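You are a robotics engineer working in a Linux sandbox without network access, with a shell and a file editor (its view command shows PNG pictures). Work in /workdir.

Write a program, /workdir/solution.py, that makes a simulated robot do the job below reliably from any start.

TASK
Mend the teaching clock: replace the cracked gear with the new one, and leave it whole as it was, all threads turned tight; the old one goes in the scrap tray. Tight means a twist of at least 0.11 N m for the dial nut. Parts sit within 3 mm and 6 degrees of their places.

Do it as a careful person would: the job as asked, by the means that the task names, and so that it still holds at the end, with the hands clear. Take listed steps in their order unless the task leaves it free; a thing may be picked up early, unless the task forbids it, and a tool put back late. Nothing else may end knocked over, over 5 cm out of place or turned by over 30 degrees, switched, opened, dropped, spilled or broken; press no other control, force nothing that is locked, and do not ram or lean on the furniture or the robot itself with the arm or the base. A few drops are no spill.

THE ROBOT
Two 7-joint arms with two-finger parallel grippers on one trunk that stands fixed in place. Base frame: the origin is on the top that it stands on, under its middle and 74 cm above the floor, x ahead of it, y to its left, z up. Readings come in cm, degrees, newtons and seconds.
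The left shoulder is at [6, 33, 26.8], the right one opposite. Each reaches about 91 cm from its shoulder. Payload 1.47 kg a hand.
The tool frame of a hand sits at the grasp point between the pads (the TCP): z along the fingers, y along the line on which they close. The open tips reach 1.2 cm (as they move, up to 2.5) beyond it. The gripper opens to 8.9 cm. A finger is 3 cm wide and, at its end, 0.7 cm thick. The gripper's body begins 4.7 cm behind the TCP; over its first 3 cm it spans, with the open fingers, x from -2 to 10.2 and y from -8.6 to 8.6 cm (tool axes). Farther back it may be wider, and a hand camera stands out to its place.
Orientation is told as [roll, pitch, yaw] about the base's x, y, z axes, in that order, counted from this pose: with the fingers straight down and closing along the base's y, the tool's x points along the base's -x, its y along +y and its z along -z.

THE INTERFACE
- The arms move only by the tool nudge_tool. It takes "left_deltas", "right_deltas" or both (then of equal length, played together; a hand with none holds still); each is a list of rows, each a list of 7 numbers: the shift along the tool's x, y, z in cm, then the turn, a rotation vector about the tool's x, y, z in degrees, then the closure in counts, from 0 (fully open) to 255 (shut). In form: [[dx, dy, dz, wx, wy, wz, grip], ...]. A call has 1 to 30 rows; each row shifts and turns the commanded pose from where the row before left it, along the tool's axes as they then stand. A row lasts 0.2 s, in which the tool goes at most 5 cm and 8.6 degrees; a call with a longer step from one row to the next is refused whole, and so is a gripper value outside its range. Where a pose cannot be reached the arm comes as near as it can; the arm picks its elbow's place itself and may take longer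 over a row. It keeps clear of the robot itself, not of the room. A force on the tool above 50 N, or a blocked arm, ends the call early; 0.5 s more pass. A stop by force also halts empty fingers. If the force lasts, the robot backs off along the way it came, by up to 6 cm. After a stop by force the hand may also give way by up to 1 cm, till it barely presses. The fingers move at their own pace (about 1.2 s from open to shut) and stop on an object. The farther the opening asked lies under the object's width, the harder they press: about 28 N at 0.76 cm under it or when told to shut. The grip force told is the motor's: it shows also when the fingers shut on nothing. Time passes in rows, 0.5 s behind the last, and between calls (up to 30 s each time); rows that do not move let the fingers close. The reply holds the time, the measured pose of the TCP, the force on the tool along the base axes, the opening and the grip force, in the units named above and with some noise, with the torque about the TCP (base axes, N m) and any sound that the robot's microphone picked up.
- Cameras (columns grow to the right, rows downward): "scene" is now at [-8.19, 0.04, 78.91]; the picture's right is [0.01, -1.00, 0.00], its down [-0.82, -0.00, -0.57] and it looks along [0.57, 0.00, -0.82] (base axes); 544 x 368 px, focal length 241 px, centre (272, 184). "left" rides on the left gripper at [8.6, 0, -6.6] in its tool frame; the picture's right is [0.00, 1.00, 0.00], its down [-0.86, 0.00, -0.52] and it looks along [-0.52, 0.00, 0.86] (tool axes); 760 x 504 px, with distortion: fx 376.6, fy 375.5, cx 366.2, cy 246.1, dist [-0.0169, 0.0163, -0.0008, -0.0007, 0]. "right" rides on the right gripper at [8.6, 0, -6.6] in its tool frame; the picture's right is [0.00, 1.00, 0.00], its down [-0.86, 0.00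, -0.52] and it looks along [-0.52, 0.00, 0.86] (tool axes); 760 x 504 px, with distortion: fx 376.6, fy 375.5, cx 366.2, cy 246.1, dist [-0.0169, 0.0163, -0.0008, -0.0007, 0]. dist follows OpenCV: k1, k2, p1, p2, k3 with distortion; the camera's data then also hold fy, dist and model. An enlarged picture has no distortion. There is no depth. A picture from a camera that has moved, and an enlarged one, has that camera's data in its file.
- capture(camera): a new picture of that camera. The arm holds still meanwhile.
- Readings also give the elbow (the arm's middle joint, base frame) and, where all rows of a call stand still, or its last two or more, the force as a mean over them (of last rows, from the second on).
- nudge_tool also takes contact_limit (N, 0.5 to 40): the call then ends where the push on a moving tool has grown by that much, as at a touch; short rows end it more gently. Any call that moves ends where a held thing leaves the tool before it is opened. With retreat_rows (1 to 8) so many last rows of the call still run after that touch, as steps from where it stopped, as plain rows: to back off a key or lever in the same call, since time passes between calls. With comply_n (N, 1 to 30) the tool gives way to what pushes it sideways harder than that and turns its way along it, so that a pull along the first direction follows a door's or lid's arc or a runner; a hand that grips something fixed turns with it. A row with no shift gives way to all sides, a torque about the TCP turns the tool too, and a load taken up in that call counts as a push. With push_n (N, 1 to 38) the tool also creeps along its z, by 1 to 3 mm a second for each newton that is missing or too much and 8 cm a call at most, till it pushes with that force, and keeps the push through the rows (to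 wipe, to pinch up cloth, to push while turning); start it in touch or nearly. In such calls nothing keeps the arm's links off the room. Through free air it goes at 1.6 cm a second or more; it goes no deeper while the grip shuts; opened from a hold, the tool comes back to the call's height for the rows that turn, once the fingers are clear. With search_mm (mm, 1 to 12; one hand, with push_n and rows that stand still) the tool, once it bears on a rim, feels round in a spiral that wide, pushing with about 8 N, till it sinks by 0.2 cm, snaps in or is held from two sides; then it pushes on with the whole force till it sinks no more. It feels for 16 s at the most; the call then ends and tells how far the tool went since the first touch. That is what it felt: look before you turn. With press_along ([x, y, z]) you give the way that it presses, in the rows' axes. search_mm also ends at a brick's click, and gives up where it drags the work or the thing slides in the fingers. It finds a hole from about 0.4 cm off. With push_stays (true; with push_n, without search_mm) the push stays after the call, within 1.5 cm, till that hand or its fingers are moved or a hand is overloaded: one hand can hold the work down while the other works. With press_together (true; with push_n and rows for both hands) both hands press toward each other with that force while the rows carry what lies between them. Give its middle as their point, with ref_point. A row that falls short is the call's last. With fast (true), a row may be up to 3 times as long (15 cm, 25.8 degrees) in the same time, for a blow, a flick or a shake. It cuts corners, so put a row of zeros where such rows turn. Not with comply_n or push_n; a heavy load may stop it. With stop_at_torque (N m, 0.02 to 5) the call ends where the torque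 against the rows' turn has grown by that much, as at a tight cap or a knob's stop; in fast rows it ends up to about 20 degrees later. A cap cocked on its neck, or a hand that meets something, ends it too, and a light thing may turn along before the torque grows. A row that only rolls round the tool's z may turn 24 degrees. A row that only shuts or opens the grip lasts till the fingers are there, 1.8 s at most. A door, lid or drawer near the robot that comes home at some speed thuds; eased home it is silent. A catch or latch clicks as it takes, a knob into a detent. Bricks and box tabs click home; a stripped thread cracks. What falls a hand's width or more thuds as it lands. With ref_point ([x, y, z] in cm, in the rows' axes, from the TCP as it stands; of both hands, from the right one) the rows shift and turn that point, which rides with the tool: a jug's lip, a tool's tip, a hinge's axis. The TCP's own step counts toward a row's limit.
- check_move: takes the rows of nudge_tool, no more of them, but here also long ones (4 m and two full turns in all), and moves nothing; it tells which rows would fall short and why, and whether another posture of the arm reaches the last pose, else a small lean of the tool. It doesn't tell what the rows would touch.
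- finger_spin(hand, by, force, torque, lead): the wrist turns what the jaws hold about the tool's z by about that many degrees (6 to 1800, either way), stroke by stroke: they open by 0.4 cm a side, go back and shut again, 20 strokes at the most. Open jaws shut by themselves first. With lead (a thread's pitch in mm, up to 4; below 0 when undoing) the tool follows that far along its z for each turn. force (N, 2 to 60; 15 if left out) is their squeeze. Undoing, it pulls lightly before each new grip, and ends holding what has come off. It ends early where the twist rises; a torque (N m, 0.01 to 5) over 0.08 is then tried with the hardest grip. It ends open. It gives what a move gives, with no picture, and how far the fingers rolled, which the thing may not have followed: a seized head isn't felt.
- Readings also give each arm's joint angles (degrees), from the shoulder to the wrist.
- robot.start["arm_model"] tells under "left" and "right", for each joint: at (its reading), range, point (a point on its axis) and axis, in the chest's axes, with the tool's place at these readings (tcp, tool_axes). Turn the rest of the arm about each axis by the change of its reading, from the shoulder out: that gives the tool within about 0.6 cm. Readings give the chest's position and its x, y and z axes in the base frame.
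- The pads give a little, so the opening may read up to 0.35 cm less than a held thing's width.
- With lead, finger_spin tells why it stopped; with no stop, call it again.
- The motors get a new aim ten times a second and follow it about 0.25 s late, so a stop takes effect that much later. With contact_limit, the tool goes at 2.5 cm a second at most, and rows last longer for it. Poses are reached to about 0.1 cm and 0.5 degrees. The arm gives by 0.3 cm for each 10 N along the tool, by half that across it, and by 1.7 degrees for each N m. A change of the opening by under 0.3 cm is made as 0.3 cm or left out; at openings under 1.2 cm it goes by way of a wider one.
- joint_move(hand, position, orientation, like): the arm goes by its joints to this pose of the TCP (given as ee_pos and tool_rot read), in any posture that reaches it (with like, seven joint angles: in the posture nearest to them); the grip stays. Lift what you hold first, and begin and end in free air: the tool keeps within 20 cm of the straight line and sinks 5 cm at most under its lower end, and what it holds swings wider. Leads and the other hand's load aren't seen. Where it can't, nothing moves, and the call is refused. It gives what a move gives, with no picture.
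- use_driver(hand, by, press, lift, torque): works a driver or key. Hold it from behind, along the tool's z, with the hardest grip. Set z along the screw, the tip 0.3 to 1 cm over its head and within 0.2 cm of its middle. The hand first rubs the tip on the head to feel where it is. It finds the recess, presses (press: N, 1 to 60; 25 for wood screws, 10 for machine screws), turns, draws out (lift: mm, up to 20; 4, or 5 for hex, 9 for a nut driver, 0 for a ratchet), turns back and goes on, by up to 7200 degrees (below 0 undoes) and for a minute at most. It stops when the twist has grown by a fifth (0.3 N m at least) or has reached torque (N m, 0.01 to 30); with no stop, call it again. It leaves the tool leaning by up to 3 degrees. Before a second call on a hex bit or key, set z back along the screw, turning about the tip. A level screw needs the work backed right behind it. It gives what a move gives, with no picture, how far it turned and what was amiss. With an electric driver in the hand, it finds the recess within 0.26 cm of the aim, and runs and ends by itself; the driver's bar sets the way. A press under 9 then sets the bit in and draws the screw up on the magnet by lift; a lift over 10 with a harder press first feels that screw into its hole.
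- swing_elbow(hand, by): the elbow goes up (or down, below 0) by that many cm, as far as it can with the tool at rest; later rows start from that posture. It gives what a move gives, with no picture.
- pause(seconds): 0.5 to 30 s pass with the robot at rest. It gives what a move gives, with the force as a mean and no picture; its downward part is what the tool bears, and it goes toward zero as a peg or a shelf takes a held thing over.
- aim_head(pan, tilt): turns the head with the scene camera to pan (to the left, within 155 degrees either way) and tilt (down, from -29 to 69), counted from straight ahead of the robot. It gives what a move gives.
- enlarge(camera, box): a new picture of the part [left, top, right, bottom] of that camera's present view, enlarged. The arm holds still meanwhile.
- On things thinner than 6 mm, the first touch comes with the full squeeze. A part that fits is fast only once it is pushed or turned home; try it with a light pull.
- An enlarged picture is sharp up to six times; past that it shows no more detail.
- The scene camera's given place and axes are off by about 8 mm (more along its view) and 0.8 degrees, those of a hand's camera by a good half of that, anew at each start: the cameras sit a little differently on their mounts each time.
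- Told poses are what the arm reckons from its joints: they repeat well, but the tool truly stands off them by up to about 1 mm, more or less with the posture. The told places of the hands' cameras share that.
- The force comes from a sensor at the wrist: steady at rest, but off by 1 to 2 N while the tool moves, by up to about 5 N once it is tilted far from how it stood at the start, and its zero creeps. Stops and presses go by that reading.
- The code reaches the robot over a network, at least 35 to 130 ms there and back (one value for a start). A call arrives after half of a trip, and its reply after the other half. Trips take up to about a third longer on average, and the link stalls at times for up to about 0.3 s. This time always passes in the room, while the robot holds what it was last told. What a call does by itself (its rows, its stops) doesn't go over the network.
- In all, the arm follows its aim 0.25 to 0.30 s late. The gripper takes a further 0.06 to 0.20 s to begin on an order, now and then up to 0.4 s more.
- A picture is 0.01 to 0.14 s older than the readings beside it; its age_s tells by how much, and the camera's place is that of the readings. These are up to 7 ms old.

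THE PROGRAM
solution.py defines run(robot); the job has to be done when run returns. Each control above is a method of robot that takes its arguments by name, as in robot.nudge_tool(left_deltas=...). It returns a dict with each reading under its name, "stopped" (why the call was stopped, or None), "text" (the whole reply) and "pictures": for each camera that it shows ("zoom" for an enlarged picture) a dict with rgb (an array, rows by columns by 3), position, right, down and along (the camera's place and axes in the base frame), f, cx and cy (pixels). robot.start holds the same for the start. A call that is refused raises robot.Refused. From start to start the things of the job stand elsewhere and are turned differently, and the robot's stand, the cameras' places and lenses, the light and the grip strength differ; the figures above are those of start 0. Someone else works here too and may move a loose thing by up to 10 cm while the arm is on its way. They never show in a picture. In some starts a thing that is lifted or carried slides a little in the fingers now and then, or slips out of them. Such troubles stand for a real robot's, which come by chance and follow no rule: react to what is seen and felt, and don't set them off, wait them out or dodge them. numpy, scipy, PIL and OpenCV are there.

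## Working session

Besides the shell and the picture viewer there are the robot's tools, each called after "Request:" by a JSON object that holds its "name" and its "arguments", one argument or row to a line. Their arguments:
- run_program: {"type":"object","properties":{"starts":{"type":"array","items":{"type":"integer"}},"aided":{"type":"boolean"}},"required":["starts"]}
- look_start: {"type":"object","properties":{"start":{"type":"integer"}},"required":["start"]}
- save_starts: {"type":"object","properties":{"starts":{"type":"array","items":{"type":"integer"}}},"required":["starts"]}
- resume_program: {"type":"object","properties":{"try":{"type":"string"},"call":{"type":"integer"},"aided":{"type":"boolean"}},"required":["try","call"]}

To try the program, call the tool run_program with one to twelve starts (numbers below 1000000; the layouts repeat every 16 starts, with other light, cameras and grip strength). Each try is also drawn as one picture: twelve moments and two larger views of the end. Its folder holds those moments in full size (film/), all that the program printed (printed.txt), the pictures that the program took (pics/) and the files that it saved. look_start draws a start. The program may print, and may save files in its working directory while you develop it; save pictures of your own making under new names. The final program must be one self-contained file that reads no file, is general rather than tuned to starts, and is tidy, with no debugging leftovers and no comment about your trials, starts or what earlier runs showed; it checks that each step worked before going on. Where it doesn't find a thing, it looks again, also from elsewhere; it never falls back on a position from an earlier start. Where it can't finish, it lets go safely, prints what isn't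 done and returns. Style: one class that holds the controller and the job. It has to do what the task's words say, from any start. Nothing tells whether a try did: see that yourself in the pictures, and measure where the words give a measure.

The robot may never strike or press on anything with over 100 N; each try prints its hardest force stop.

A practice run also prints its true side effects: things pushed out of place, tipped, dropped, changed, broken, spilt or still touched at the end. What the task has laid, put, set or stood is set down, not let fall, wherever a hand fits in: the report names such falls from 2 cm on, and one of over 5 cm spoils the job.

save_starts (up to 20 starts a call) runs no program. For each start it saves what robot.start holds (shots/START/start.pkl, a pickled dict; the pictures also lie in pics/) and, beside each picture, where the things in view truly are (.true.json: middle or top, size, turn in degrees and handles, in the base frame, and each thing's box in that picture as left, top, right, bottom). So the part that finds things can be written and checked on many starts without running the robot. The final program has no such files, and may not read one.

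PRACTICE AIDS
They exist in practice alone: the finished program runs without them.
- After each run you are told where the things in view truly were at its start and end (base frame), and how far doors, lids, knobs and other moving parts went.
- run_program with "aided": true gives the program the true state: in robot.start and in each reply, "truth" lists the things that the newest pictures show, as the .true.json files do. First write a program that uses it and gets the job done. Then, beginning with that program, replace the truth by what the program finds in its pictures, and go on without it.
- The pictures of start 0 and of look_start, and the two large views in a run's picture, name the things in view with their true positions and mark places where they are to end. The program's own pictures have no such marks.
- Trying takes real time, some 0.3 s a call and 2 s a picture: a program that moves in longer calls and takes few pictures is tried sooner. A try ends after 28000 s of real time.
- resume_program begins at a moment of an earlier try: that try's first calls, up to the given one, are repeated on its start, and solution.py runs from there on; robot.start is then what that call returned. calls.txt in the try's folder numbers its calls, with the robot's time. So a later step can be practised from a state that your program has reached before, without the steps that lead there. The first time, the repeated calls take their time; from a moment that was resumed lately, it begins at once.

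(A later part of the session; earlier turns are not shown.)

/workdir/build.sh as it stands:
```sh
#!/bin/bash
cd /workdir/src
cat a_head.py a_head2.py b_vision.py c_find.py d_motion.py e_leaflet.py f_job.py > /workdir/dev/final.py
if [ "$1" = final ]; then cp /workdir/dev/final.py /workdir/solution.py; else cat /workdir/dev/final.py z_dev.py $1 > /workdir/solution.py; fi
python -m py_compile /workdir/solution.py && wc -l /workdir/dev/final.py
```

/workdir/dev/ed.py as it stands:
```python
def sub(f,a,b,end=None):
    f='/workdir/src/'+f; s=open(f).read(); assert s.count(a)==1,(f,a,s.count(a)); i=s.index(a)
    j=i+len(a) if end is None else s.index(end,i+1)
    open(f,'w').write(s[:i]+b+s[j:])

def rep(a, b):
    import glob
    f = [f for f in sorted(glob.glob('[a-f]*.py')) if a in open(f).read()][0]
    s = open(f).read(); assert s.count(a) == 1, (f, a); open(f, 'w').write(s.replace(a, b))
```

View /workdir/pics/s263.png

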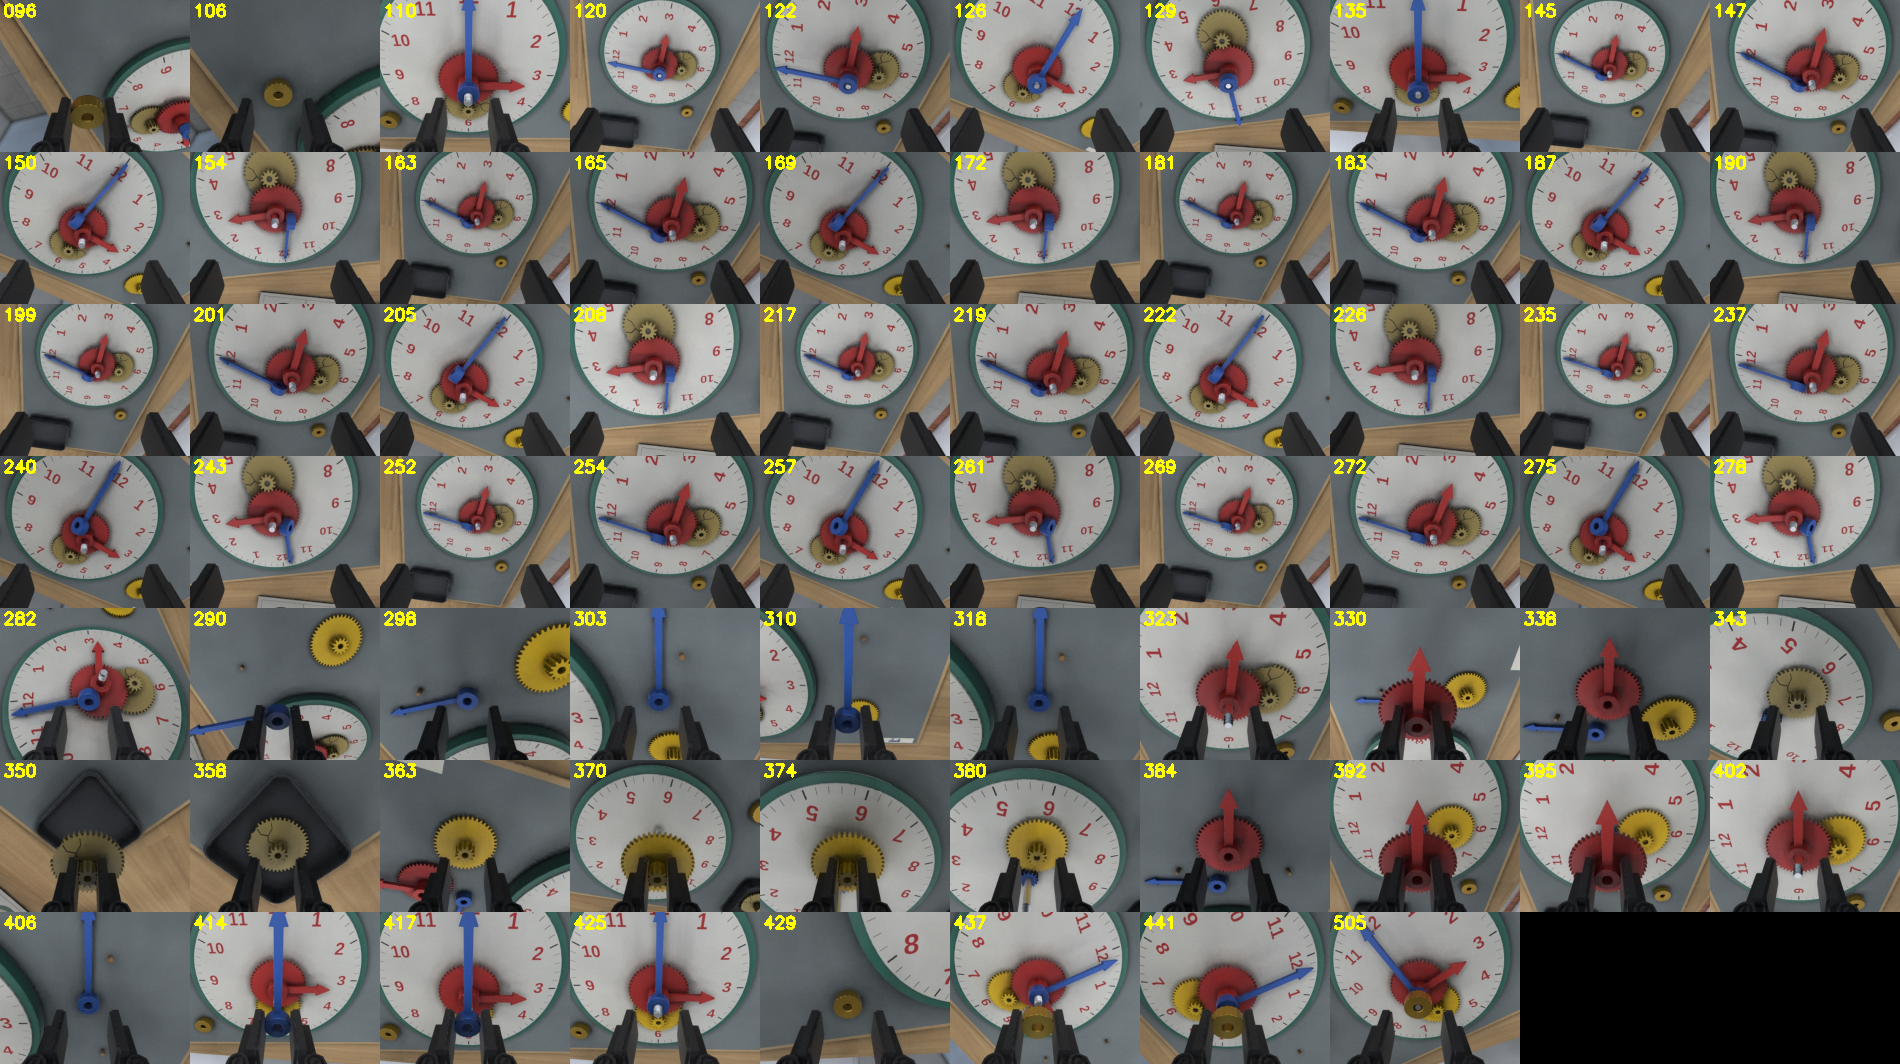

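```bash
cd /workdir; export OMP_NUM_THREADS=1; python - <<'E'
import glob,os,cv2,numpy as np
def sheet(runs,out,cols=16):
    rows=[]
    for run in runs:
        fs=[f for f in sorted(glob.glob(f'runs/051_start{run}/pics/*.png')) if ('left' in f or 'right' in f) and int(os.path.basename(f)[:3])>60]
        ims=[]
        for k,f in enumerate(fs):
            im=cv2.resize(cv2.imread(f)[40:440,130:630],(120,96),interpolation=cv2.INTER_AREA); cv2.putText(im,(f'{run}:' if k==0 else '')+os.path.basename(f)[:3],(2,13),0,.45,(0,255,255),1); ims.append(im)
        while len(ims)%cols: ims.append(np.zeros_like(ims[0]))
        rows+=[np.hstack(ims[i:i+cols]) for i in range(0,len(ims),cols)]+[np.full((6,120*cols,3),255,np.uint8)]
    cv2.imwrite(out,np.vstack(rows))
sheet((260,262,265,267,270),'pics/sA.png'); sheet((261,264,266,268,269,271),'pics/sB.png')
E
```

```text
(no output)
```

View /workdir/pics/sA.png

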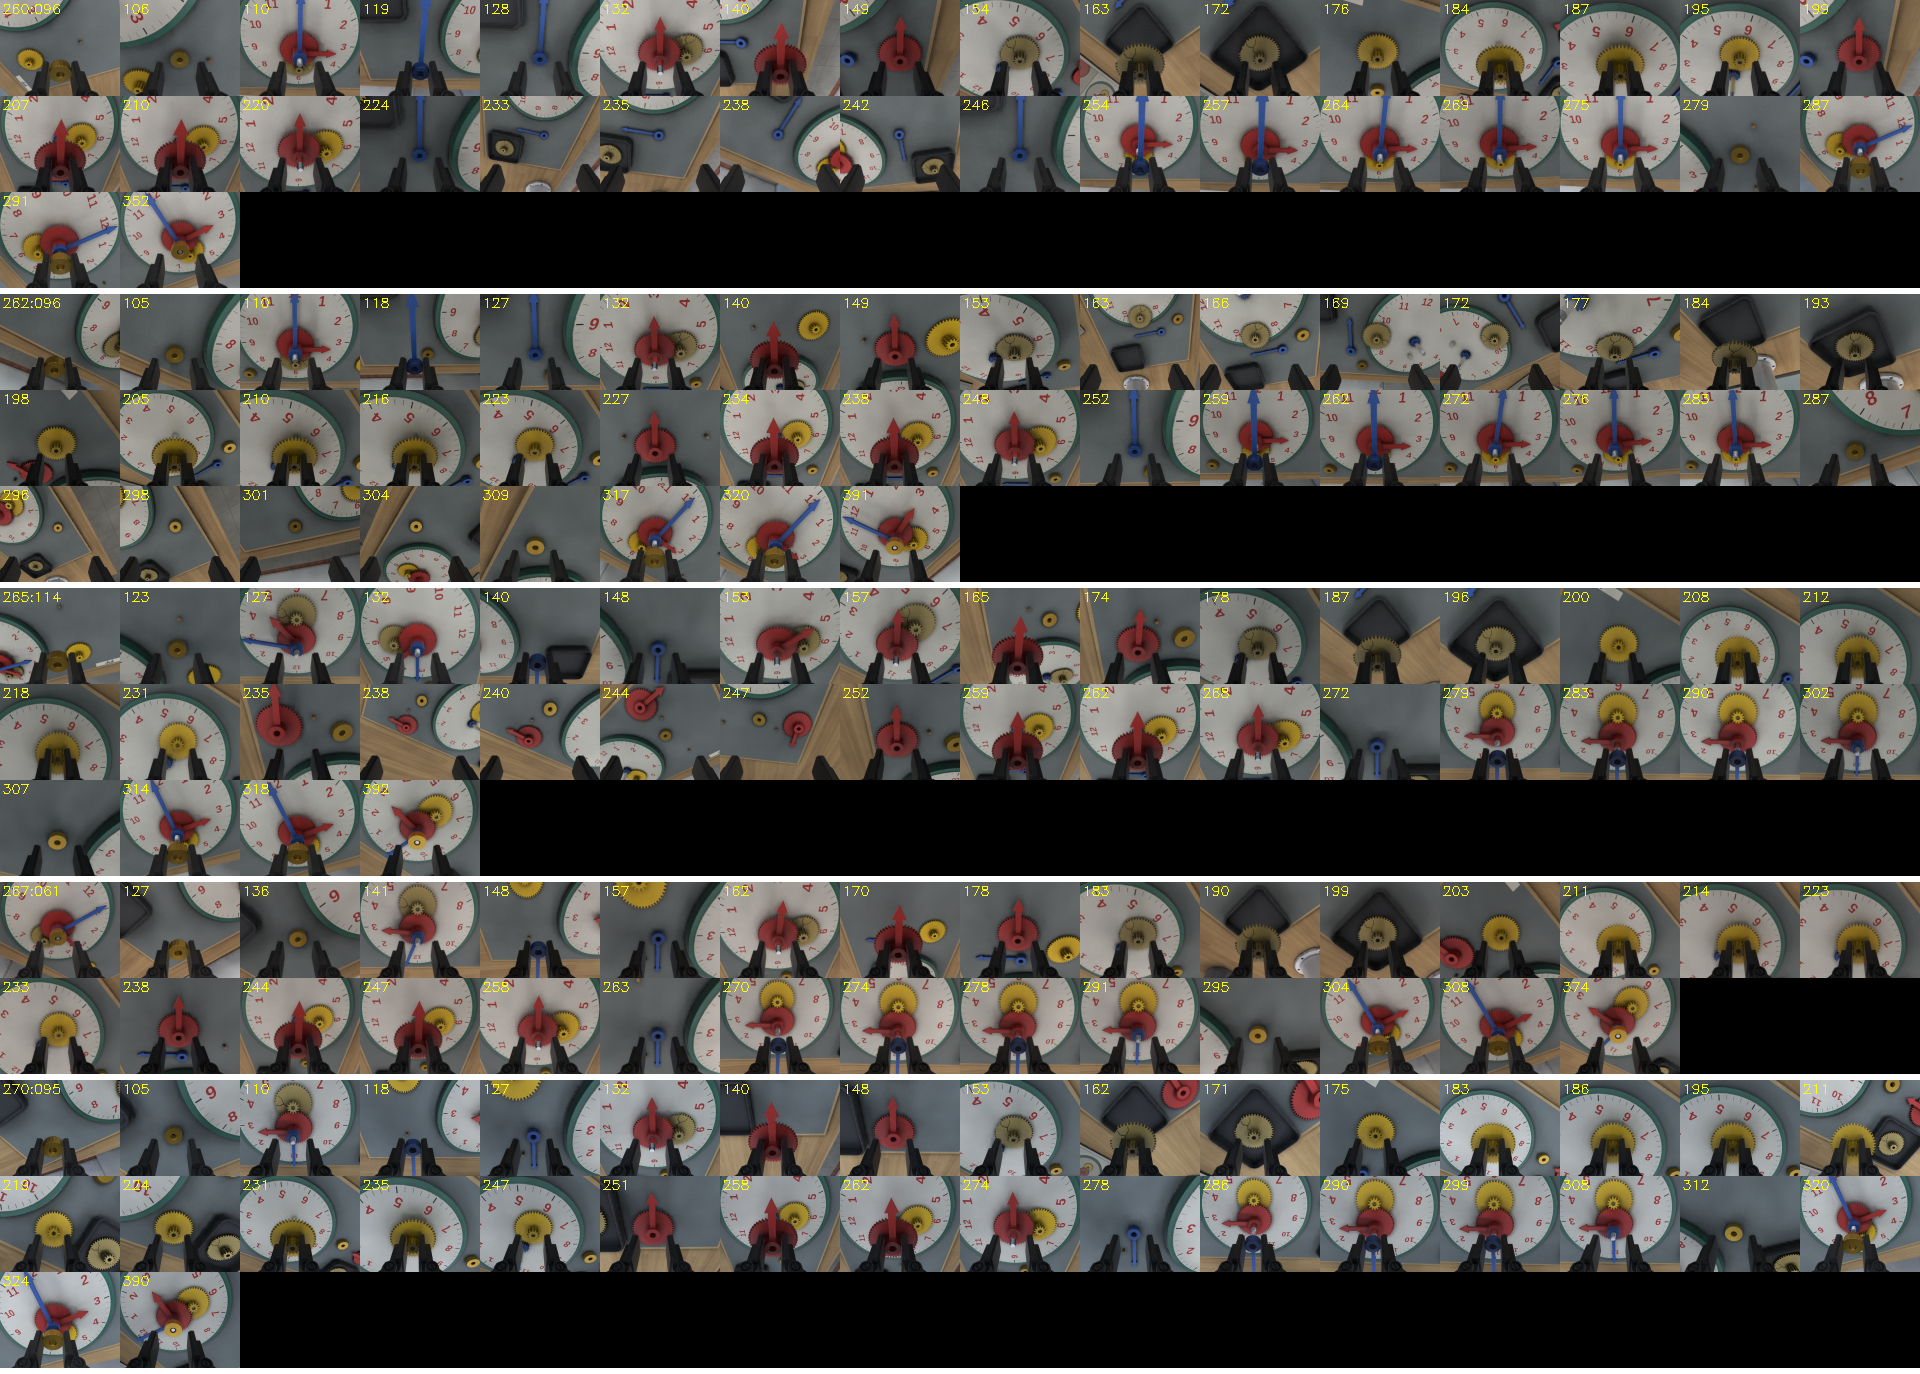

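```bash
cd /workdir/src; cp ../solution.py ../dev/final_051.py; PYTHONPATH=$PYTHONPATH:../dev python - <<'E'
from ed import rep
rep('''        for _ in range(8):
            if name in self.strays:''','''        for _ in range(14):
            if name in self.strays:''')
E
cd ..; ./build.sh final; diff dev/final_051.py solution.py; md5sum solution.py; grep -n "^import\|^from\|^class\|^def " solution.py; grep -nic "truth\|open(\|pickle\|imwrite" solution.py
```

```text
1792 /workdir/dev/final.py
1000c1000
<         for _ in range(8):
---
>         for _ in range(14):
950092b47c4774934c43ecb2133e82d9  solution.py
7:from collections import namedtuple
8:from contextlib import contextmanager, suppress
9:from functools import cache
10:from itertools import combinations, product
11:from types import SimpleNamespace
13:import cv2
14:import numpy as np
15:from scipy.ndimage import gaussian_filter1d
16:from scipy.optimize import least_squares
17:from scipy.spatial.transform import Rotation
79:class Trouble(Exception):
83:class Slipped(Trouble):
87:class Blocked(Trouble):
91:class ClockMender:
1791:def run(robot):
0
```

Request:
{"name": "run_program", "arguments": {
  "starts": [272,273,274,275,277,279,280,281,283,284,285,286]
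}}

```text
start 272: the program ran to its end; ended at 415 s after 286 calls; force stops 0; side effects: none; picture: runs/052_start272/film.png
truly, at the start (base frame, cm): teaching clock dial middle [46.6, -6.0, 4.5], turned 41.0 degrees; new gear middle [65.2, 0.8, 1.9], turned 41.0 degrees; hour hand middle [47.7, -5.1, 4.9], turned 41.0 degrees; minute hand middle [43.9, -2.9, 6.3], turned 131.0 degrees; dial nut middle [46.6, -6.0, 7.8], turned 41.0 degrees; cracked gear middle [49.3, -9.2, 3.9], turned 41.0 degrees; scrap tray top [23.2, -15.6, 1.2], turned 41.0 degrees; leaflet middle [21.7, 22.0, 13.3], turned 51.0 degrees; clock lesson board middle [46.6, -6.0, 0.9], turned 41.0 degrees; scrap tray middle [23.2, -15.6, 1.9], turned 41.0 degrees
truly, at the end (base frame, cm): teaching clock dial middle [46.6, -6.0, 4.5], turned 41.0 degrees; new gear middle [49.4, -9.2, 3.9], turned 38.0 degrees; hour hand middle [47.7, -5.1, 4.9], turned 41.0 degrees; minute hand middle [44.0, -2.9, 6.3], turned 129.0 degrees; dial nut middle [46.6, -6.0, 7.8], turned -72.0 degrees; cracked gear middle [23.0, -15.2, 2.3], turned 39.0 degrees; scrap tray top [23.2, -15.6, 1.2], turned 41.0 degrees; clock lesson board middle [46.6, -6.0, 0.9], turned 41.0 degrees; scrap tray middle [23.2, -15.6, 1.9], turned 41.0 degrees; leaflet middle [21.7, 22.0, 13.3], turned 51.0 degrees
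The clock is mended; the nut took 0.19 N m.

start 273: the program ran to its end; ended at 426 s after 285 calls; force stops 0; side effects: none; picture: runs/052_start273/film.png
truly, at the start (base frame, cm): teaching clock dial middle [49.4, -5.8, 4.5], turned 91.0 degrees; new gear middle [56.0, 12.8, 1.9], turned 91.0 degrees; hour hand middle [49.3, -4.3, 4.9], turned 91.0 degrees; minute hand middle [45.3, -5.9, 6.3], turned -179.0 degrees; dial nut middle [49.4, -5.8, 7.8], turned 91.0 degrees; cracked gear middle [53.6, -5.7, 3.9], turned 91.0 degrees; scrap tray top [41.8, -29.9, 1.2], turned 91.0 degrees; leaflet middle [20.8, 0.8, 13.3], turned 91.0 degrees; clock lesson board middle [49.4, -5.8, 0.9], turned 91.0 degrees; scrap tray middle [41.8, -29.9, 1.9], turned 91.0 degrees
truly, at the end (base frame, cm): teaching clock dial middle [49.3, -5.8, 4.5], turned 91.0 degrees; new gear middle [53.5, -5.7, 3.9], turned 92.0 degrees; hour hand middle [49.4, -4.3, 4.9], turned 91.0 degrees; minute hand middle [45.3, -5.8, 6.3], turned -180.0 degrees; dial nut middle [49.3, -5.8, 7.8], turned -88.0 degrees; cracked gear middle [41.6, -30.1, 2.3], turned 91.0 degrees; scrap tray top [41.8, -29.9, 1.2], turned 91.0 degrees; clock lesson board middle [49.4, -5.8, 0.9], turned 91.0 degrees; leaflet middle [20.8, 0.8, 13.3], turned 91.0 degrees; scrap tray middle [41.8, -29.9, 1.9], turned 91.0 degrees
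The clock is mended; the nut took 0.19 N m.

start 274: the program ran to its end; ended at 559 s after 403 calls; force stops 0; side effects: none; picture: runs/052_start274/film.png
truly, at the start (base frame, cm): teaching clock dial middle [51.1, -21.6, 4.5], turned -1.0 degrees; new gear middle [69.5, -28.9, 1.9], turned -1.0 degrees; hour hand middle [52.5, -21.7, 4.9], turned -1.0 degrees; minute hand middle [51.2, -17.6, 6.3], turned 89.0 degrees; dial nut middle [51.1, -21.6, 7.8], turned -1.0 degrees; cracked gear middle [51.0, -25.8, 3.9], turned -1.0 degrees; scrap tray top [27.2, -13.3, 1.2], turned -1.0 degrees; leaflet middle [34.2, 11.7, 13.3], turned -8.0 degrees; clock lesson board middle [51.1, -21.6, 0.9], turned -1.0 degrees; scrap tray middle [27.2, -13.3, 1.9], turned -1.0 degrees
truly, at the end (base frame, cm): teaching clock dial middle [51.0, -21.6, 4.5], turned -1.0 degrees; new gear middle [50.9, -25.8, 3.9], turned 70.0 degrees; hour hand middle [52.4, -21.6, 4.9], turned 0.0 degrees; minute hand middle [51.0, -17.6, 6.3], turned 90.0 degrees; dial nut middle [51.0, -21.6, 7.8], turned -129.0 degrees; cracked gear middle [27.3, -13.3, 2.3], turned -1.0 degrees; scrap tray top [27.2, -13.2, 1.2], turned -1.0 degrees; clock lesson board middle [51.1, -21.6, 0.9], turned -1.0 degrees; scrap tray middle [27.2, -13.2, 1.9], turned -1.0 degrees; leaflet middle [34.2, 11.7, 13.3], turned -8.0 degrees
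The clock is mended; the nut took 0.19 N m.

start 275: the program ran to its end; ended at 457 s after 301 calls; force stops 0; side effects: none; picture: runs/052_start275/film.png
truly, at the start (base frame, cm): teaching clock dial middle [40.2, 2.2, 4.5], turned 137.0 degrees; new gear middle [31.4, 20.0, 1.9], turned 137.0 degrees; hour hand middle [39.1, 3.2, 4.9], turned 137.0 degrees; minute hand middle [37.4, -0.7, 6.3], turned -133.0 degrees; dial nut middle [40.2, 2.2, 7.8], turned 137.0 degrees; cracked gear middle [43.1, 5.3, 3.9], turned 137.0 degrees; scrap tray top [52.3, -20.0, 1.2], turned 137.0 degrees; scrap tray middle [52.3, -20.0, 1.9], turned 137.0 degrees; clock lesson board middle [40.2, 2.2, 0.9], turned 137.0 degrees
truly, at the end (base frame, cm): teaching clock dial middle [40.2, 2.2, 4.5], turned 137.0 degrees; new gear middle [43.1, 5.3, 3.9], turned 137.0 degrees; hour hand middle [39.1, 3.2, 4.9], turned 137.0 degrees; minute hand middle [37.4, -0.7, 6.3], turned -134.0 degrees; dial nut middle [40.2, 2.2, 7.8], turned 98.0 degrees; cracked gear middle [52.3, -20.0, 2.3], turned 138.0 degrees; scrap tray top [52.3, -20.0, 1.2], turned 137.0 degrees; clock lesson board middle [40.2, 2.2, 0.9], turned 137.0 degrees; scrap tray middle [52.3, -20.0, 1.9], turned 137.0 degrees
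The clock is mended; the nut took 0.19 N m.

start 277: the program ran to its end; ended at 462 s after 324 calls; force stops 0; side effects: none; picture: runs/052_start277/film.png
truly, at the start (base frame, cm): teaching clock dial middle [58.8, -21.3, 4.5], turned 6.0 degrees; new gear middle [78.0, -26.2, 1.9], turned 6.0 degrees; hour hand middle [60.3, -21.1, 4.9], turned 6.0 degrees; minute hand middle [58.4, -17.2, 6.3], turned 96.0 degrees; dial nut middle [58.8, -21.3, 7.8], turned 6.0 degrees; cracked gear middle [59.3, -25.4, 3.9], turned 6.0 degrees; scrap tray top [34.1, -16.0, 1.2], turned 6.0 degrees; leaflet middle [37.8, 13.2, 13.3], turned -11.0 degrees; scrap tray middle [34.1, -16.0, 1.9], turned 6.0 degrees; clock lesson board middle [58.8, -21.3, 0.9], turned 6.0 degrees
truly, at the end (base frame, cm): teaching clock dial middle [58.8, -21.3, 4.5], turned 6.0 degrees; new gear middle [59.2, -25.5, 3.9], turned 8.0 degrees; hour hand middle [60.2, -21.2, 4.9], turned 7.0 degrees; minute hand middle [58.3, -17.3, 6.3], turned 96.0 degrees; dial nut middle [58.8, -21.3, 7.8], turned -117.0 degrees; cracked gear middle [34.3, -16.3, 2.3], turned 7.0 degrees; scrap tray top [34.1, -16.0, 1.2], turned 6.0 degrees; clock lesson board middle [58.8, -21.3, 0.9], turned 6.0 degrees; scrap tray middle [34.1, -16.0, 1.9], turned 6.0 degrees; leaflet middle [37.8, 13.2, 13.3], turned -11.0 degrees
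The clock is mended; the nut took 0.19 N m.

start 279: the program ran to its end; ended at 425 s after 287 calls; force stops 0; side effects: none; picture: runs/052_start279/film.png
truly, at the start (base frame, cm): teaching clock dial middle [49.1, -20.0, 4.5], turned 7.0 degrees; new gear middle [68.3, -24.9, 1.9], turned 7.0 degrees; hour hand middle [50.6, -19.9, 4.9], turned 7.0 degrees; minute hand middle [48.7, -16.0, 6.3], turned 97.0 degrees; dial nut middle [49.1, -20.0, 7.8], turned 7.0 degrees; cracked gear middle [49.6, -24.2, 3.9], turned 7.0 degrees; scrap tray top [24.4, -14.8, 1.2], turned 7.0 degrees; leaflet middle [35.2, 15.7, 13.3], turned -11.0 degrees; clock lesson board middle [49.1, -20.0, 0.9], turned 7.0 degrees; scrap tray middle [24.4, -14.8, 1.9], turned 7.0 degrees
truly, at the end (base frame, cm): teaching clock dial middle [49.1, -20.0, 4.5], turned 7.0 degrees; new gear middle [49.6, -24.2, 3.9], turned 6.0 degrees; hour hand middle [50.5, -19.8, 4.9], turned 7.0 degrees; minute hand middle [48.5, -16.0, 6.3], turned 97.0 degrees; dial nut middle [49.1, -20.0, 7.8], turned -88.0 degrees; cracked gear middle [24.3, -14.7, 2.3], turned 7.0 degrees; scrap tray top [24.4, -14.8, 1.2], turned 7.0 degrees; clock lesson board middle [49.1, -20.0, 0.9], turned 7.0 degrees; scrap tray middle [24.4, -14.8, 1.9], turned 7.0 degrees; leaflet middle [35.2, 15.7, 13.3], turned -11.0 degrees
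The clock is mended; the nut took 0.19 N m.

start 280: the program ran to its end; ended at 552 s after 363 calls; force stops 0; side effects: none; picture: runs/052_start280/film.png
truly, at the start (base frame, cm): teaching clock dial middle [44.9, 2.2, 4.5], turned 49.0 degrees; new gear middle [62.2, 11.7, 1.9], turned 49.0 degrees; hour hand middle [45.8, 3.3, 4.9], turned 49.0 degrees; minute hand middle [41.8, 4.8, 6.3], turned 139.0 degrees; dial nut middle [44.9, 2.2, 7.8], turned 49.0 degrees; cracked gear middle [48.1, -0.6, 3.9], turned 49.0 degrees; scrap tray top [23.2, -10.9, 1.2], turned 49.0 degrees; leaflet middle [28.5, 30.5, 13.3], turned 46.0 degrees; clock lesson board middle [44.9, 2.2, 0.9], turned 49.0 degrees
truly, at the end (base frame, cm): teaching clock dial middle [44.8, 2.1, 4.5], turned 49.0 degrees; new gear middle [48.0, -0.6, 3.9], turned 49.0 degrees; hour hand middle [45.7, 3.3, 4.9], turned 50.0 degrees; minute hand middle [41.6, 4.7, 6.3], turned 141.0 degrees; dial nut middle [44.8, 2.1, 7.8], turned -1.0 degrees; cracked gear middle [23.1, -11.0, 2.3], turned 50.0 degrees; scrap tray top [23.1, -10.9, 1.2], turned 49.0 degrees; clock lesson board middle [44.8, 2.2, 0.9], turned 49.0 degrees; scrap tray middle [23.1, -10.9, 1.9], turned 49.0 degrees; leaflet middle [28.5, 30.5, 13.3], turned 46.0 degrees
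The clock is mended; the nut took 0.18 N m.

start 281: the program ran to its end; ended at 562 s after 341 calls; force stops 0; side effects: none; picture: runs/052_start281/film.png
truly, at the start (base frame, cm): teaching clock dial middle [54.3, 2.6, 4.5], turned 46.0 degrees; hour hand middle [55.8, 2.5, 4.9], turned -6.0 degrees; minute hand middle [57.5, 5.1, 6.3], turned 38.0 degrees; dial nut middle [54.3, 2.6, 7.8], turned 46.0 degrees; cracked gear middle [57.3, -0.3, 3.9], turned 46.0 degrees; scrap tray top [31.8, -9.0, 1.2], turned 46.0 degrees; scrap tray middle [31.8, -9.0, 1.9], turned 46.0 degrees; clock lesson board middle [54.3, 2.6, 0.9], turned 46.0 degrees; leaflet middle [76.4, 14.5, 10.1], turned -174.0 degrees
truly, at the end (base frame, cm): teaching clock dial middle [54.3, 2.7, 4.5], turned 46.0 degrees; new gear middle [57.3, -0.3, 3.9], turned 45.0 degrees; hour hand middle [55.2, 3.7, 4.9], turned 46.0 degrees; minute hand middle [51.4, 5.6, 6.3], turned 134.0 degrees; dial nut middle [54.3, 2.7, 7.8], turned -19.0 degrees; leaflet middle [76.4, 14.0, 10.1], turned -174.0 degrees; clock lesson board middle [54.3, 2.7, 0.9], turned 46.0 degrees; scrap tray middle [31.8, -8.9, 1.9], turned 46.0 degrees
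The clock is mended; the nut took 0.19 N m.

start 283: the program ran to its end; ended at 606 s after 370 calls; force stops 0; side effects: none; picture: runs/052_start283/film.png
truly, at the start (base frame, cm): teaching clock dial middle [46.0, -5.5, 4.5], turned 40.0 degrees; scrap tray top [22.4, -14.8, 1.2], turned 40.0 degrees; leaflet middle [43.8, -10.8, 10.0], turned 45.0 degrees; clock lesson board middle [45.9, -5.5, 0.9], turned 40.0 degrees; scrap tray middle [22.4, -14.8, 1.9], turned 40.0 degrees
truly, at the end (base frame, cm): teaching clock dial middle [45.9, -5.4, 4.5], turned 40.0 degrees; new gear middle [48.6, -8.7, 3.9], turned 40.0 degrees; hour hand middle [47.0, -4.5, 4.9], turned 41.0 degrees; minute hand middle [43.4, -2.3, 6.3], turned 129.0 degrees; dial nut middle [45.9, -5.4, 7.8], turned 8.0 degrees; cracked gear middle [22.1, -14.8, 2.3], turned 41.0 degrees; scrap tray top [22.4, -14.7, 1.2], turned 40.0 degrees; leaflet middle [43.2, -10.5, 10.1], turned 48.0 degrees; scrap tray middle [22.4, -14.7, 1.9], turned 40.0 degrees; clock lesson board middle [45.9, -5.4, 0.9], turned 40.0 degrees
The clock is mended; the nut took 0.18 N m.

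start 284: the program ran to its end; ended at 478 s after 307 calls; force stops 0; side effects: none; picture: runs/052_start284/film.png
truly, at the start (base frame, cm): teaching clock dial middle [36.9, 2.8, 4.5], turned 135.0 degrees; new gear middle [28.9, 20.9, 1.9], turned 135.0 degrees; hour hand middle [35.9, 3.8, 4.9], turned 135.0 degrees; minute hand middle [34.0, 0.0, 6.3], turned -135.0 degrees; dial nut middle [36.9, 2.8, 7.8], turned 135.0 degrees; cracked gear middle [39.9, 5.8, 3.9], turned 135.0 degrees; scrap tray top [48.1, -19.9, 1.2], turned 135.0 degrees; clock lesson board middle [36.9, 2.8, 0.9], turned 135.0 degrees; leaflet middle [21.6, -24.4, 13.3], turned 136.0 degrees; scrap tray middle [48.1, -19.9, 1.9], turned 135.0 degrees
truly, at the end (base frame, cm): teaching clock dial middle [36.9, 2.9, 4.5], turned 135.0 degrees; new gear middle [39.9, 5.8, 3.9], turned 133.0 degrees; hour hand middle [35.9, 3.9, 4.9], turned 134.0 degrees; minute hand middle [34.0, 0.0, 6.3], turned -135.0 degrees; dial nut middle [36.9, 2.9, 7.8], turned 173.0 degrees; cracked gear middle [47.5, -19.7, 2.3], turned 131.0 degrees; scrap tray top [48.1, -19.9, 1.2], turned 135.0 degrees; clock lesson board middle [36.9, 2.8, 0.9], turned 135.0 degrees; leaflet middle [21.6, -24.4, 13.3], turned 136.0 degrees; scrap tray middle [48.1, -19.9, 1.9], turned 135.0 degrees
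The clock is mended; the nut took 0.19 N m.

start 285: the program ran to its end; ended at 480 s after 317 calls; force stops 0; side effects: none; picture: runs/052_start285/film.png
truly, at the start (base frame, cm): teaching clock dial middle [57.3, -20.7, 4.5], turned 8.0 degrees; new gear middle [76.6, -25.2, 1.9], turned 8.0 degrees; hour hand middle [58.8, -20.5, 4.9], turned 8.0 degrees; minute hand middle [56.8, -16.7, 6.3], turned 98.0 degrees; dial nut middle [57.3, -20.7, 7.8], turned 8.0 degrees; cracked gear middle [57.9, -24.9, 3.9], turned 8.0 degrees; scrap tray top [32.5, -15.9, 1.2], turned 8.0 degrees; clock lesson board middle [57.3, -20.7, 0.9], turned 8.0 degrees; leaflet middle [33.2, 14.6, 13.3], turned -14.0 degrees; scrap tray middle [32.5, -15.9, 1.9], turned 8.0 degrees
truly, at the end (base frame, cm): teaching clock dial middle [57.3, -20.8, 4.5], turned 8.0 degrees; new gear middle [57.9, -25.0, 3.9], turned 6.0 degrees; hour hand middle [58.8, -20.6, 4.9], turned 8.0 degrees; minute hand middle [56.9, -16.8, 6.3], turned 96.0 degrees; dial nut middle [57.3, -20.8, 7.8], turned -111.0 degrees; cracked gear middle [32.7, -16.1, 2.3], turned 9.0 degrees; scrap tray top [32.5, -15.9, 1.2], turned 8.0 degrees; clock lesson board middle [57.4, -20.7, 0.9], turned 8.0 degrees; scrap tray middle [32.5, -15.9, 1.9], turned 8.0 degrees; leaflet middle [33.2, 14.6, 13.3], turned -14.0 degrees
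The clock is mended; the nut took 0.18 N m.

start 286: the program ran to its end; ended at 434 s after 294 calls; force stops 0; side effects: none; picture: runs/052_start286/film.png
truly, at the start (base frame, cm): teaching clock dial middle [55.1, 5.6, 4.5], turned 50.0 degrees; new gear middle [72.5, 15.2, 1.9], turned 50.0 degrees; hour hand middle [56.1, 6.7, 4.9], turned 50.0 degrees; minute hand middle [52.0, 8.2, 6.3], turned 140.0 degrees; dial nut middle [55.1, 5.6, 7.8], turned 50.0 degrees; cracked gear middle [58.3, 2.9, 3.9], turned 50.0 degrees; scrap tray top [33.5, -7.5, 1.2], turned 50.0 degrees; leaflet middle [21.6, 20.9, 13.3], turned 54.0 degrees; scrap tray middle [33.5, -7.5, 1.9], turned 50.0 degrees; clock lesson board middle [55.1, 5.6, 0.9], turned 50.0 degrees
truly, at the end (base frame, cm): teaching clock dial middle [55.2, 5.6, 4.5], turned 50.0 degrees; new gear middle [58.4, 2.9, 3.9], turned 51.0 degrees; hour hand middle [56.1, 6.7, 4.9], turned 51.0 degrees; minute hand middle [52.1, 8.2, 6.3], turned 140.0 degrees; dial nut middle [55.2, 5.6, 7.8], turned 8.0 degrees; cracked gear middle [33.3, -7.3, 2.3], turned 50.0 degrees; scrap tray top [33.5, -7.5, 1.2], turned 50.0 degrees; clock lesson board middle [55.2, 5.6, 0.9], turned 50.0 degrees; scrap tray middle [33.5, -7.5, 1.9], turned 50.0 degrees; leaflet middle [21.6, 20.9, 13.3], turned 54.0 degrees
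The clock is mended; the nut took 0.18 N m.
```

```bash
cd /workdir && md5sum solution.py && wc -l solution.py && ls runs | grep '^052' && for d in runs/052_start*; do echo "== $d"; cat $d/printed.txt | head -20; tail -1 $d/calls.txt; done; ls runs/052_start281 runs/052_start281/film
```

```text
950092b47c4774934c43ecb2133e82d9  solution.py
1792 solution.py
052_start272
052_start273
052_start274
052_start275
052_start277
052_start279
052_start280
052_start281
052_start283
052_start284
052_start285
052_start286
== runs/052_start272
The clock is mended; the nut took 0.19 N m.
286 414.7 s nudge_tool
== runs/052_start273
The clock is mended; the nut took 0.19 N m.
285 426.1 s nudge_tool
== runs/052_start274
The clock is mended; the nut took 0.19 N m.
403 559.1 s nudge_tool
== runs/052_start275
The clock is mended; the nut took 0.19 N m.
301 457.0 s nudge_tool
== runs/052_start277
The clock is mended; the nut took 0.19 N m.
324 462.1 s nudge_tool
== runs/052_start279
The clock is mended; the nut took 0.19 N m.
287 425.3 s nudge_tool
== runs/052_start280
The clock is mended; the nut took 0.18 N m.
363 552.1 s nudge_tool
== runs/052_start281
The clock is mended; the nut took 0.19 N m.
341 561.7 s nudge_tool
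== runs/052_start283
The clock is mended; the nut took 0.18 N m.
370 605.6 s nudge_tool
== runs/052_start284
The clock is mended; the nut took 0.19 N m.
307 477.7 s nudge_tool
== runs/052_start285
The clock is mended; the nut took 0.18 N m.
317 480.2 s nudge_tool
== runs/052_start286
The clock is mended; the nut took 0.18 N m.
294 434.0 s nudge_tool
runs/052_start281:
calls.txt
film
film.png
pics
printed.txt
solution.py

runs/052_start281/film:
00_0s.png
01_29s.png
02_54s.png
03_85s.png
04_109s.png
05_140s.png
06_178s.png
07_225s.png
08_282s.png
09_372s.png
10_466s.png
11_562s.png
```

View /workdir/runs/052_start281/film.png

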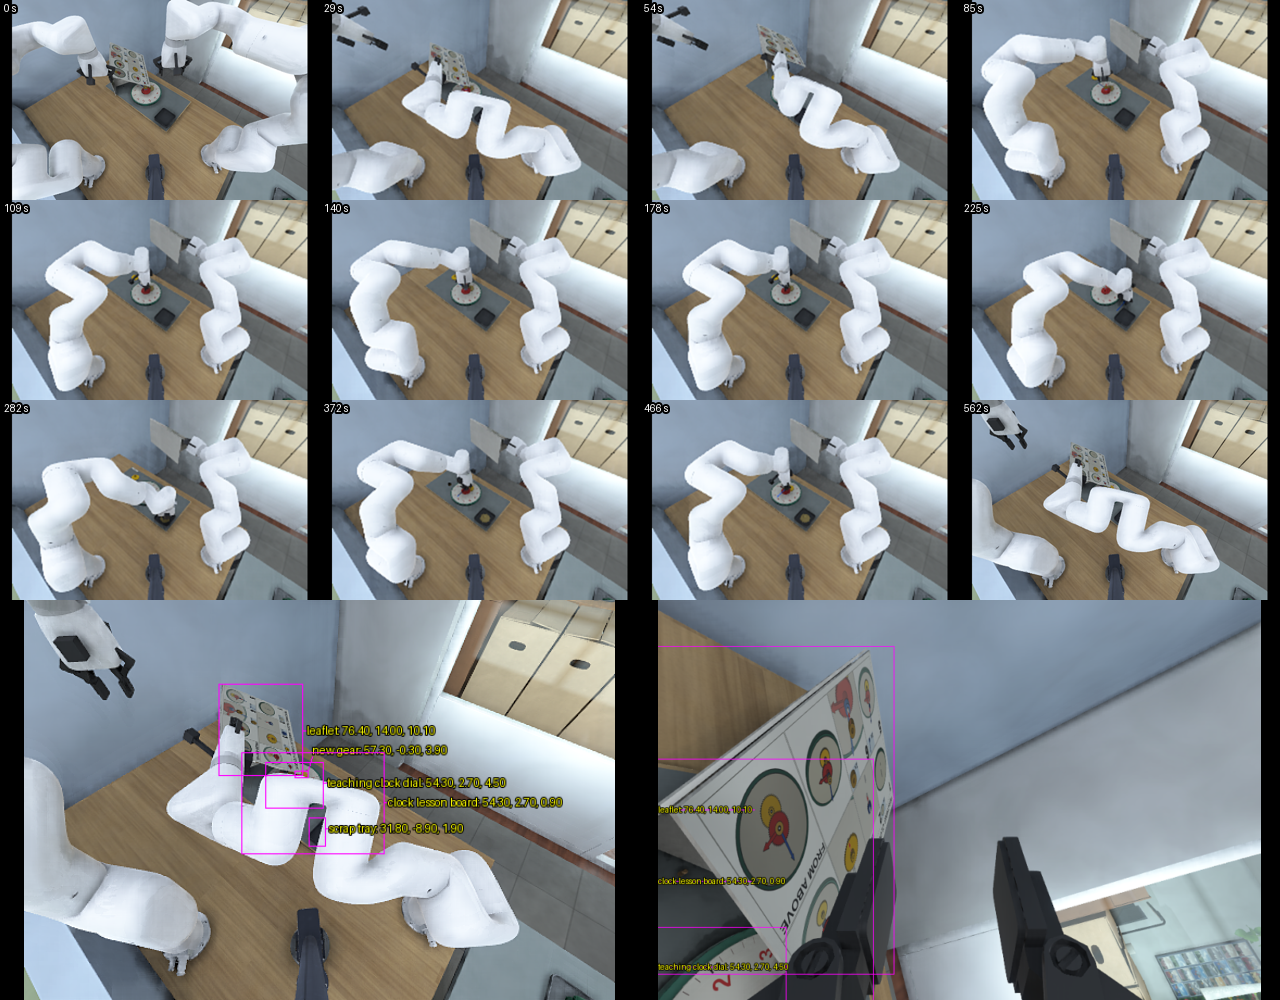

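```bash
cd /workdir && cat dev/pv.py; for s in 281 274 280 283 277 285; do echo == $s; ls runs/052_start$s/pics/*.png | xargs -n1 basename | tr '\n' ' '; echo; done; tail -25 runs/052_start281/calls.txt
```

```text
# pv.py out cols scale run:name,name
import sys,glob,cv2,numpy as np
ims=[]
for a in sys.argv[4:]:
    r,ix=a.split(':')
    for i in ix.split(','):
        f=sorted(glob.glob(f'/workdir/runs/{r}/pics/{int(i):03d}_*.png'))[0]
        im=cv2.imread(f); im=cv2.resize(im,(760,504)); cv2.putText(im,f.split('/')[-1],(5,25),0,.8,(0,255,255),2); ims.append(im)
c=int(sys.argv[2]); s=float(sys.argv[3])
while len(ims)%c: ims.append(np.zeros_like(ims[0]))
o=np.vstack([np.hstack(ims[i:i+c]) for i in range(0,len(ims),c)])
cv2.imwrite('/workdir/pics/'+sys.argv[1],cv2.resize(o,None,fx=s,fy=s,interpolation=cv2.INTER_AREA))
== 281
000_left.png 000_right.png 000_scene.png 001_zoom.png 008_left.png 010_left.png 012_left.png 037_left.png 040_left.png 042_left.png 045_left.png 047_left.png 114_left.png 115_zoom.png 123_left.png 128_left.png 132_left.png 139_left.png 140_zoom.png 148_left.png 152_left.png 157_left.png 164_left.png 165_zoom.png 173_left.png 177_left.png 185_left.png 186_zoom.png 194_left.png 198_left.png 206_left.png 207_zoom.png 210_left.png 211_zoom.png 221_left.png 225_left.png 232_left.png 233_zoom.png 235_left.png 236_zoom.png 241_left.png 246_left.png 253_left.png 254_zoom.png 256_left.png 257_zoom.png 267_left.png 271_left.png 279_left.png 280_zoom.png 283_left.png 284_zoom.png 351_left.png 
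== 274
000_left.png 000_right.png 000_scene.png 001_zoom.png 008_right.png 010_right.png 012_right.png 015_right.png 017_right.png 020_right.png 022_right.png 025_right.png 096_right.png 097_zoom.png 105_right.png 110_right.png 118_right.png 119_zoom.png 127_right.png 129_right.png 130_zoom.png 133_right.png 134_zoom.png 136_right.png 137_zoom.png 141_right.png 149_right.png 150_zoom.png 158_right.png 162_right.png 171_right.png 172_zoom.png 180_right.png 184_right.png 192_right.png 193_zoom.png 201_right.png 205_right.png 214_right.png 216_right.png 217_zoom.png 220_right.png 221_zoom.png 223_right.png 224_zoom.png 227_right.png 235_right.png 236_zoom.png 239_right.png 240_zoom.png 247_right.png 251_right.png 258_right.png 259_zoom.png 261_right.png 262_zoom.png 268_right.png 273_right.png 279_right.png 280_zoom.png 282_right.png 283_zoom.png 290_right.png 294_right.png 302_right.png 303_zoom.png 306_right.png 307_zoom.png 448_right.png 
== 280
000_left.png 000_right.png 000_scene.png 001_zoom.png 008_left.png 010_left.png 012_left.png 015_left.png 017_left.png 020_left.png 022_left.png 025_left.png 096_left.png 097_zoom.png 106_left.png 111_left.png 120_left.png 122_left.png 123_zoom.png 126_left.png 127_zoom.png 129_left.png 130_zoom.png 134_left.png 142_left.png 143_zoom.png 151_left.png 157_left.png 165_left.png 166_zoom.png 173_left.png 178_left.png 186_left.png 187_zoom.png 195_left.png 199_left.png 207_left.png 208_zoom.png 215_left.png 220_left.png 227_left.png 228_zoom.png 232_left.png 233_zoom.png 239_left.png 243_left.png 251_left.png 252_zoom.png 254_left.png 255_zoom.png 262_left.png 266_left.png 274_left.png 275_zoom.png 277_left.png 278_zoom.png 291_left.png 295_left.png 303_left.png 304_zoom.png 307_left.png 308_zoom.png 407_left.png 
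== 283
000_left.png 000_right.png 000_scene.png 007_scene.png 009_scene.png 011_scene.png 013_scene.png 017_right.png 019_right.png 021_right.png 041_scene.png 042_zoom.png 050_left.png 053_left.png 055_left.png 058_left.png 060_left.png 126_left.png 127_zoom.png 134_left.png 139_left.png 147_left.png 148_zoom.png 155_left.png 160_left.png 169_left.png 170_zoom.png 177_left.png 182_left.png 190_left.png 191_zoom.png 198_left.png 203_left.png 207_left.png 214_left.png 215_zoom.png 217_left.png 218_zoom.png 225_left.png 230_left.png 233_left.png 235_left.png 236_zoom.png 238_left.png 239_zoom.png 242_left.png 243_zoom.png 246_left.png 254_left.png 255_zoom.png 258_left.png 259_zoom.png 264_left.png 269_left.png 275_left.png 276_zoom.png 279_left.png 280_zoom.png 290_left.png 294_left.png 301_left.png 303_zoom.png 306_left.png 307_zoom.png 379_left.png 
== 277
000_left.png 000_right.png 000_scene.png 001_zoom.png 008_right.png 010_right.png 012_right.png 015_right.png 017_right.png 020_right.png 022_right.png 024_right.png 096_right.png 097_zoom.png 105_right.png 110_right.png 118_right.png 119_zoom.png 127_right.png 132_right.png 140_right.png 141_zoom.png 149_right.png 154_right.png 161_right.png 162_zoom.png 170_right.png 175_right.png 183_right.png 184_zoom.png 186_right.png 187_zoom.png 195_right.png 196_zoom.png 209_right.png 213_right.png 221_right.png 222_zoom.png 224_right.png 225_zoom.png 232_right.png 236_right.png 244_right.png 246_right.png 247_zoom.png 249_right.png 250_zoom.png 253_right.png 254_zoom.png 257_right.png 265_right.png 266_zoom.png 268_right.png 269_zoom.png 278_right.png 283_right.png 290_right.png 291_zoom.png 294_right.png 295_zoom.png 366_right.png 
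== 285
000_left.png 000_right.png 000_scene.png 001_zoom.png 008_right.png 010_right.png 012_right.png 015_right.png 017_right.png 020_right.png 022_right.png 025_right.png 096_right.png 097_zoom.png 105_right.png 110_right.png 118_right.png 119_zoom.png 127_right.png 132_right.png 140_right.png 141_zoom.png 149_right.png 153_right.png 161_right.png 162_zoom.png 170_right.png 175_right.png 183_right.png 184_zoom.png 186_right.png 187_zoom.png 193_right.png 194_zoom.png 201_right.png 205_right.png 209_right.png 211_right.png 212_zoom.png 214_right.png 215_zoom.png 217_right.png 218_zoom.png 222_right.png 229_right.png 230_zoom.png 232_right.png 234_zoom.png 247_right.png 251_right.png 258_right.png 259_zoom.png 261_right.png 262_zoom.png 267_right.png 272_right.png 279_right.png 280_zoom.png 283_right.png 284_zoom.png 358_right.png 
317 530.3 s joint_move
318 534.0 s nudge_tool
319 535.2 s nudge_tool
320 536.3 s nudge_tool
321 537.4 s nudge_tool
322 538.4 s nudge_tool
323 539.4 s nudge_tool
324 540.5 s nudge_tool
325 541.5 s nudge_tool
326 542.4 s nudge_tool
327 543.4 s nudge_tool
328 544.5 s nudge_tool
329 545.5 s nudge_tool
330 546.4 s nudge_tool
331 547.5 s nudge_tool
332 548.3 s nudge_tool
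333 549.4 s nudge_tool
334 550.3 s nudge_tool
335 551.3 s nudge_tool
336 552.2 s nudge_tool
337 553.3 s nudge_tool
338 556.1 s nudge_tool
339 558.4 s nudge_tool
340 560.1 s nudge_tool
341 561.7 s nudge_tool
```

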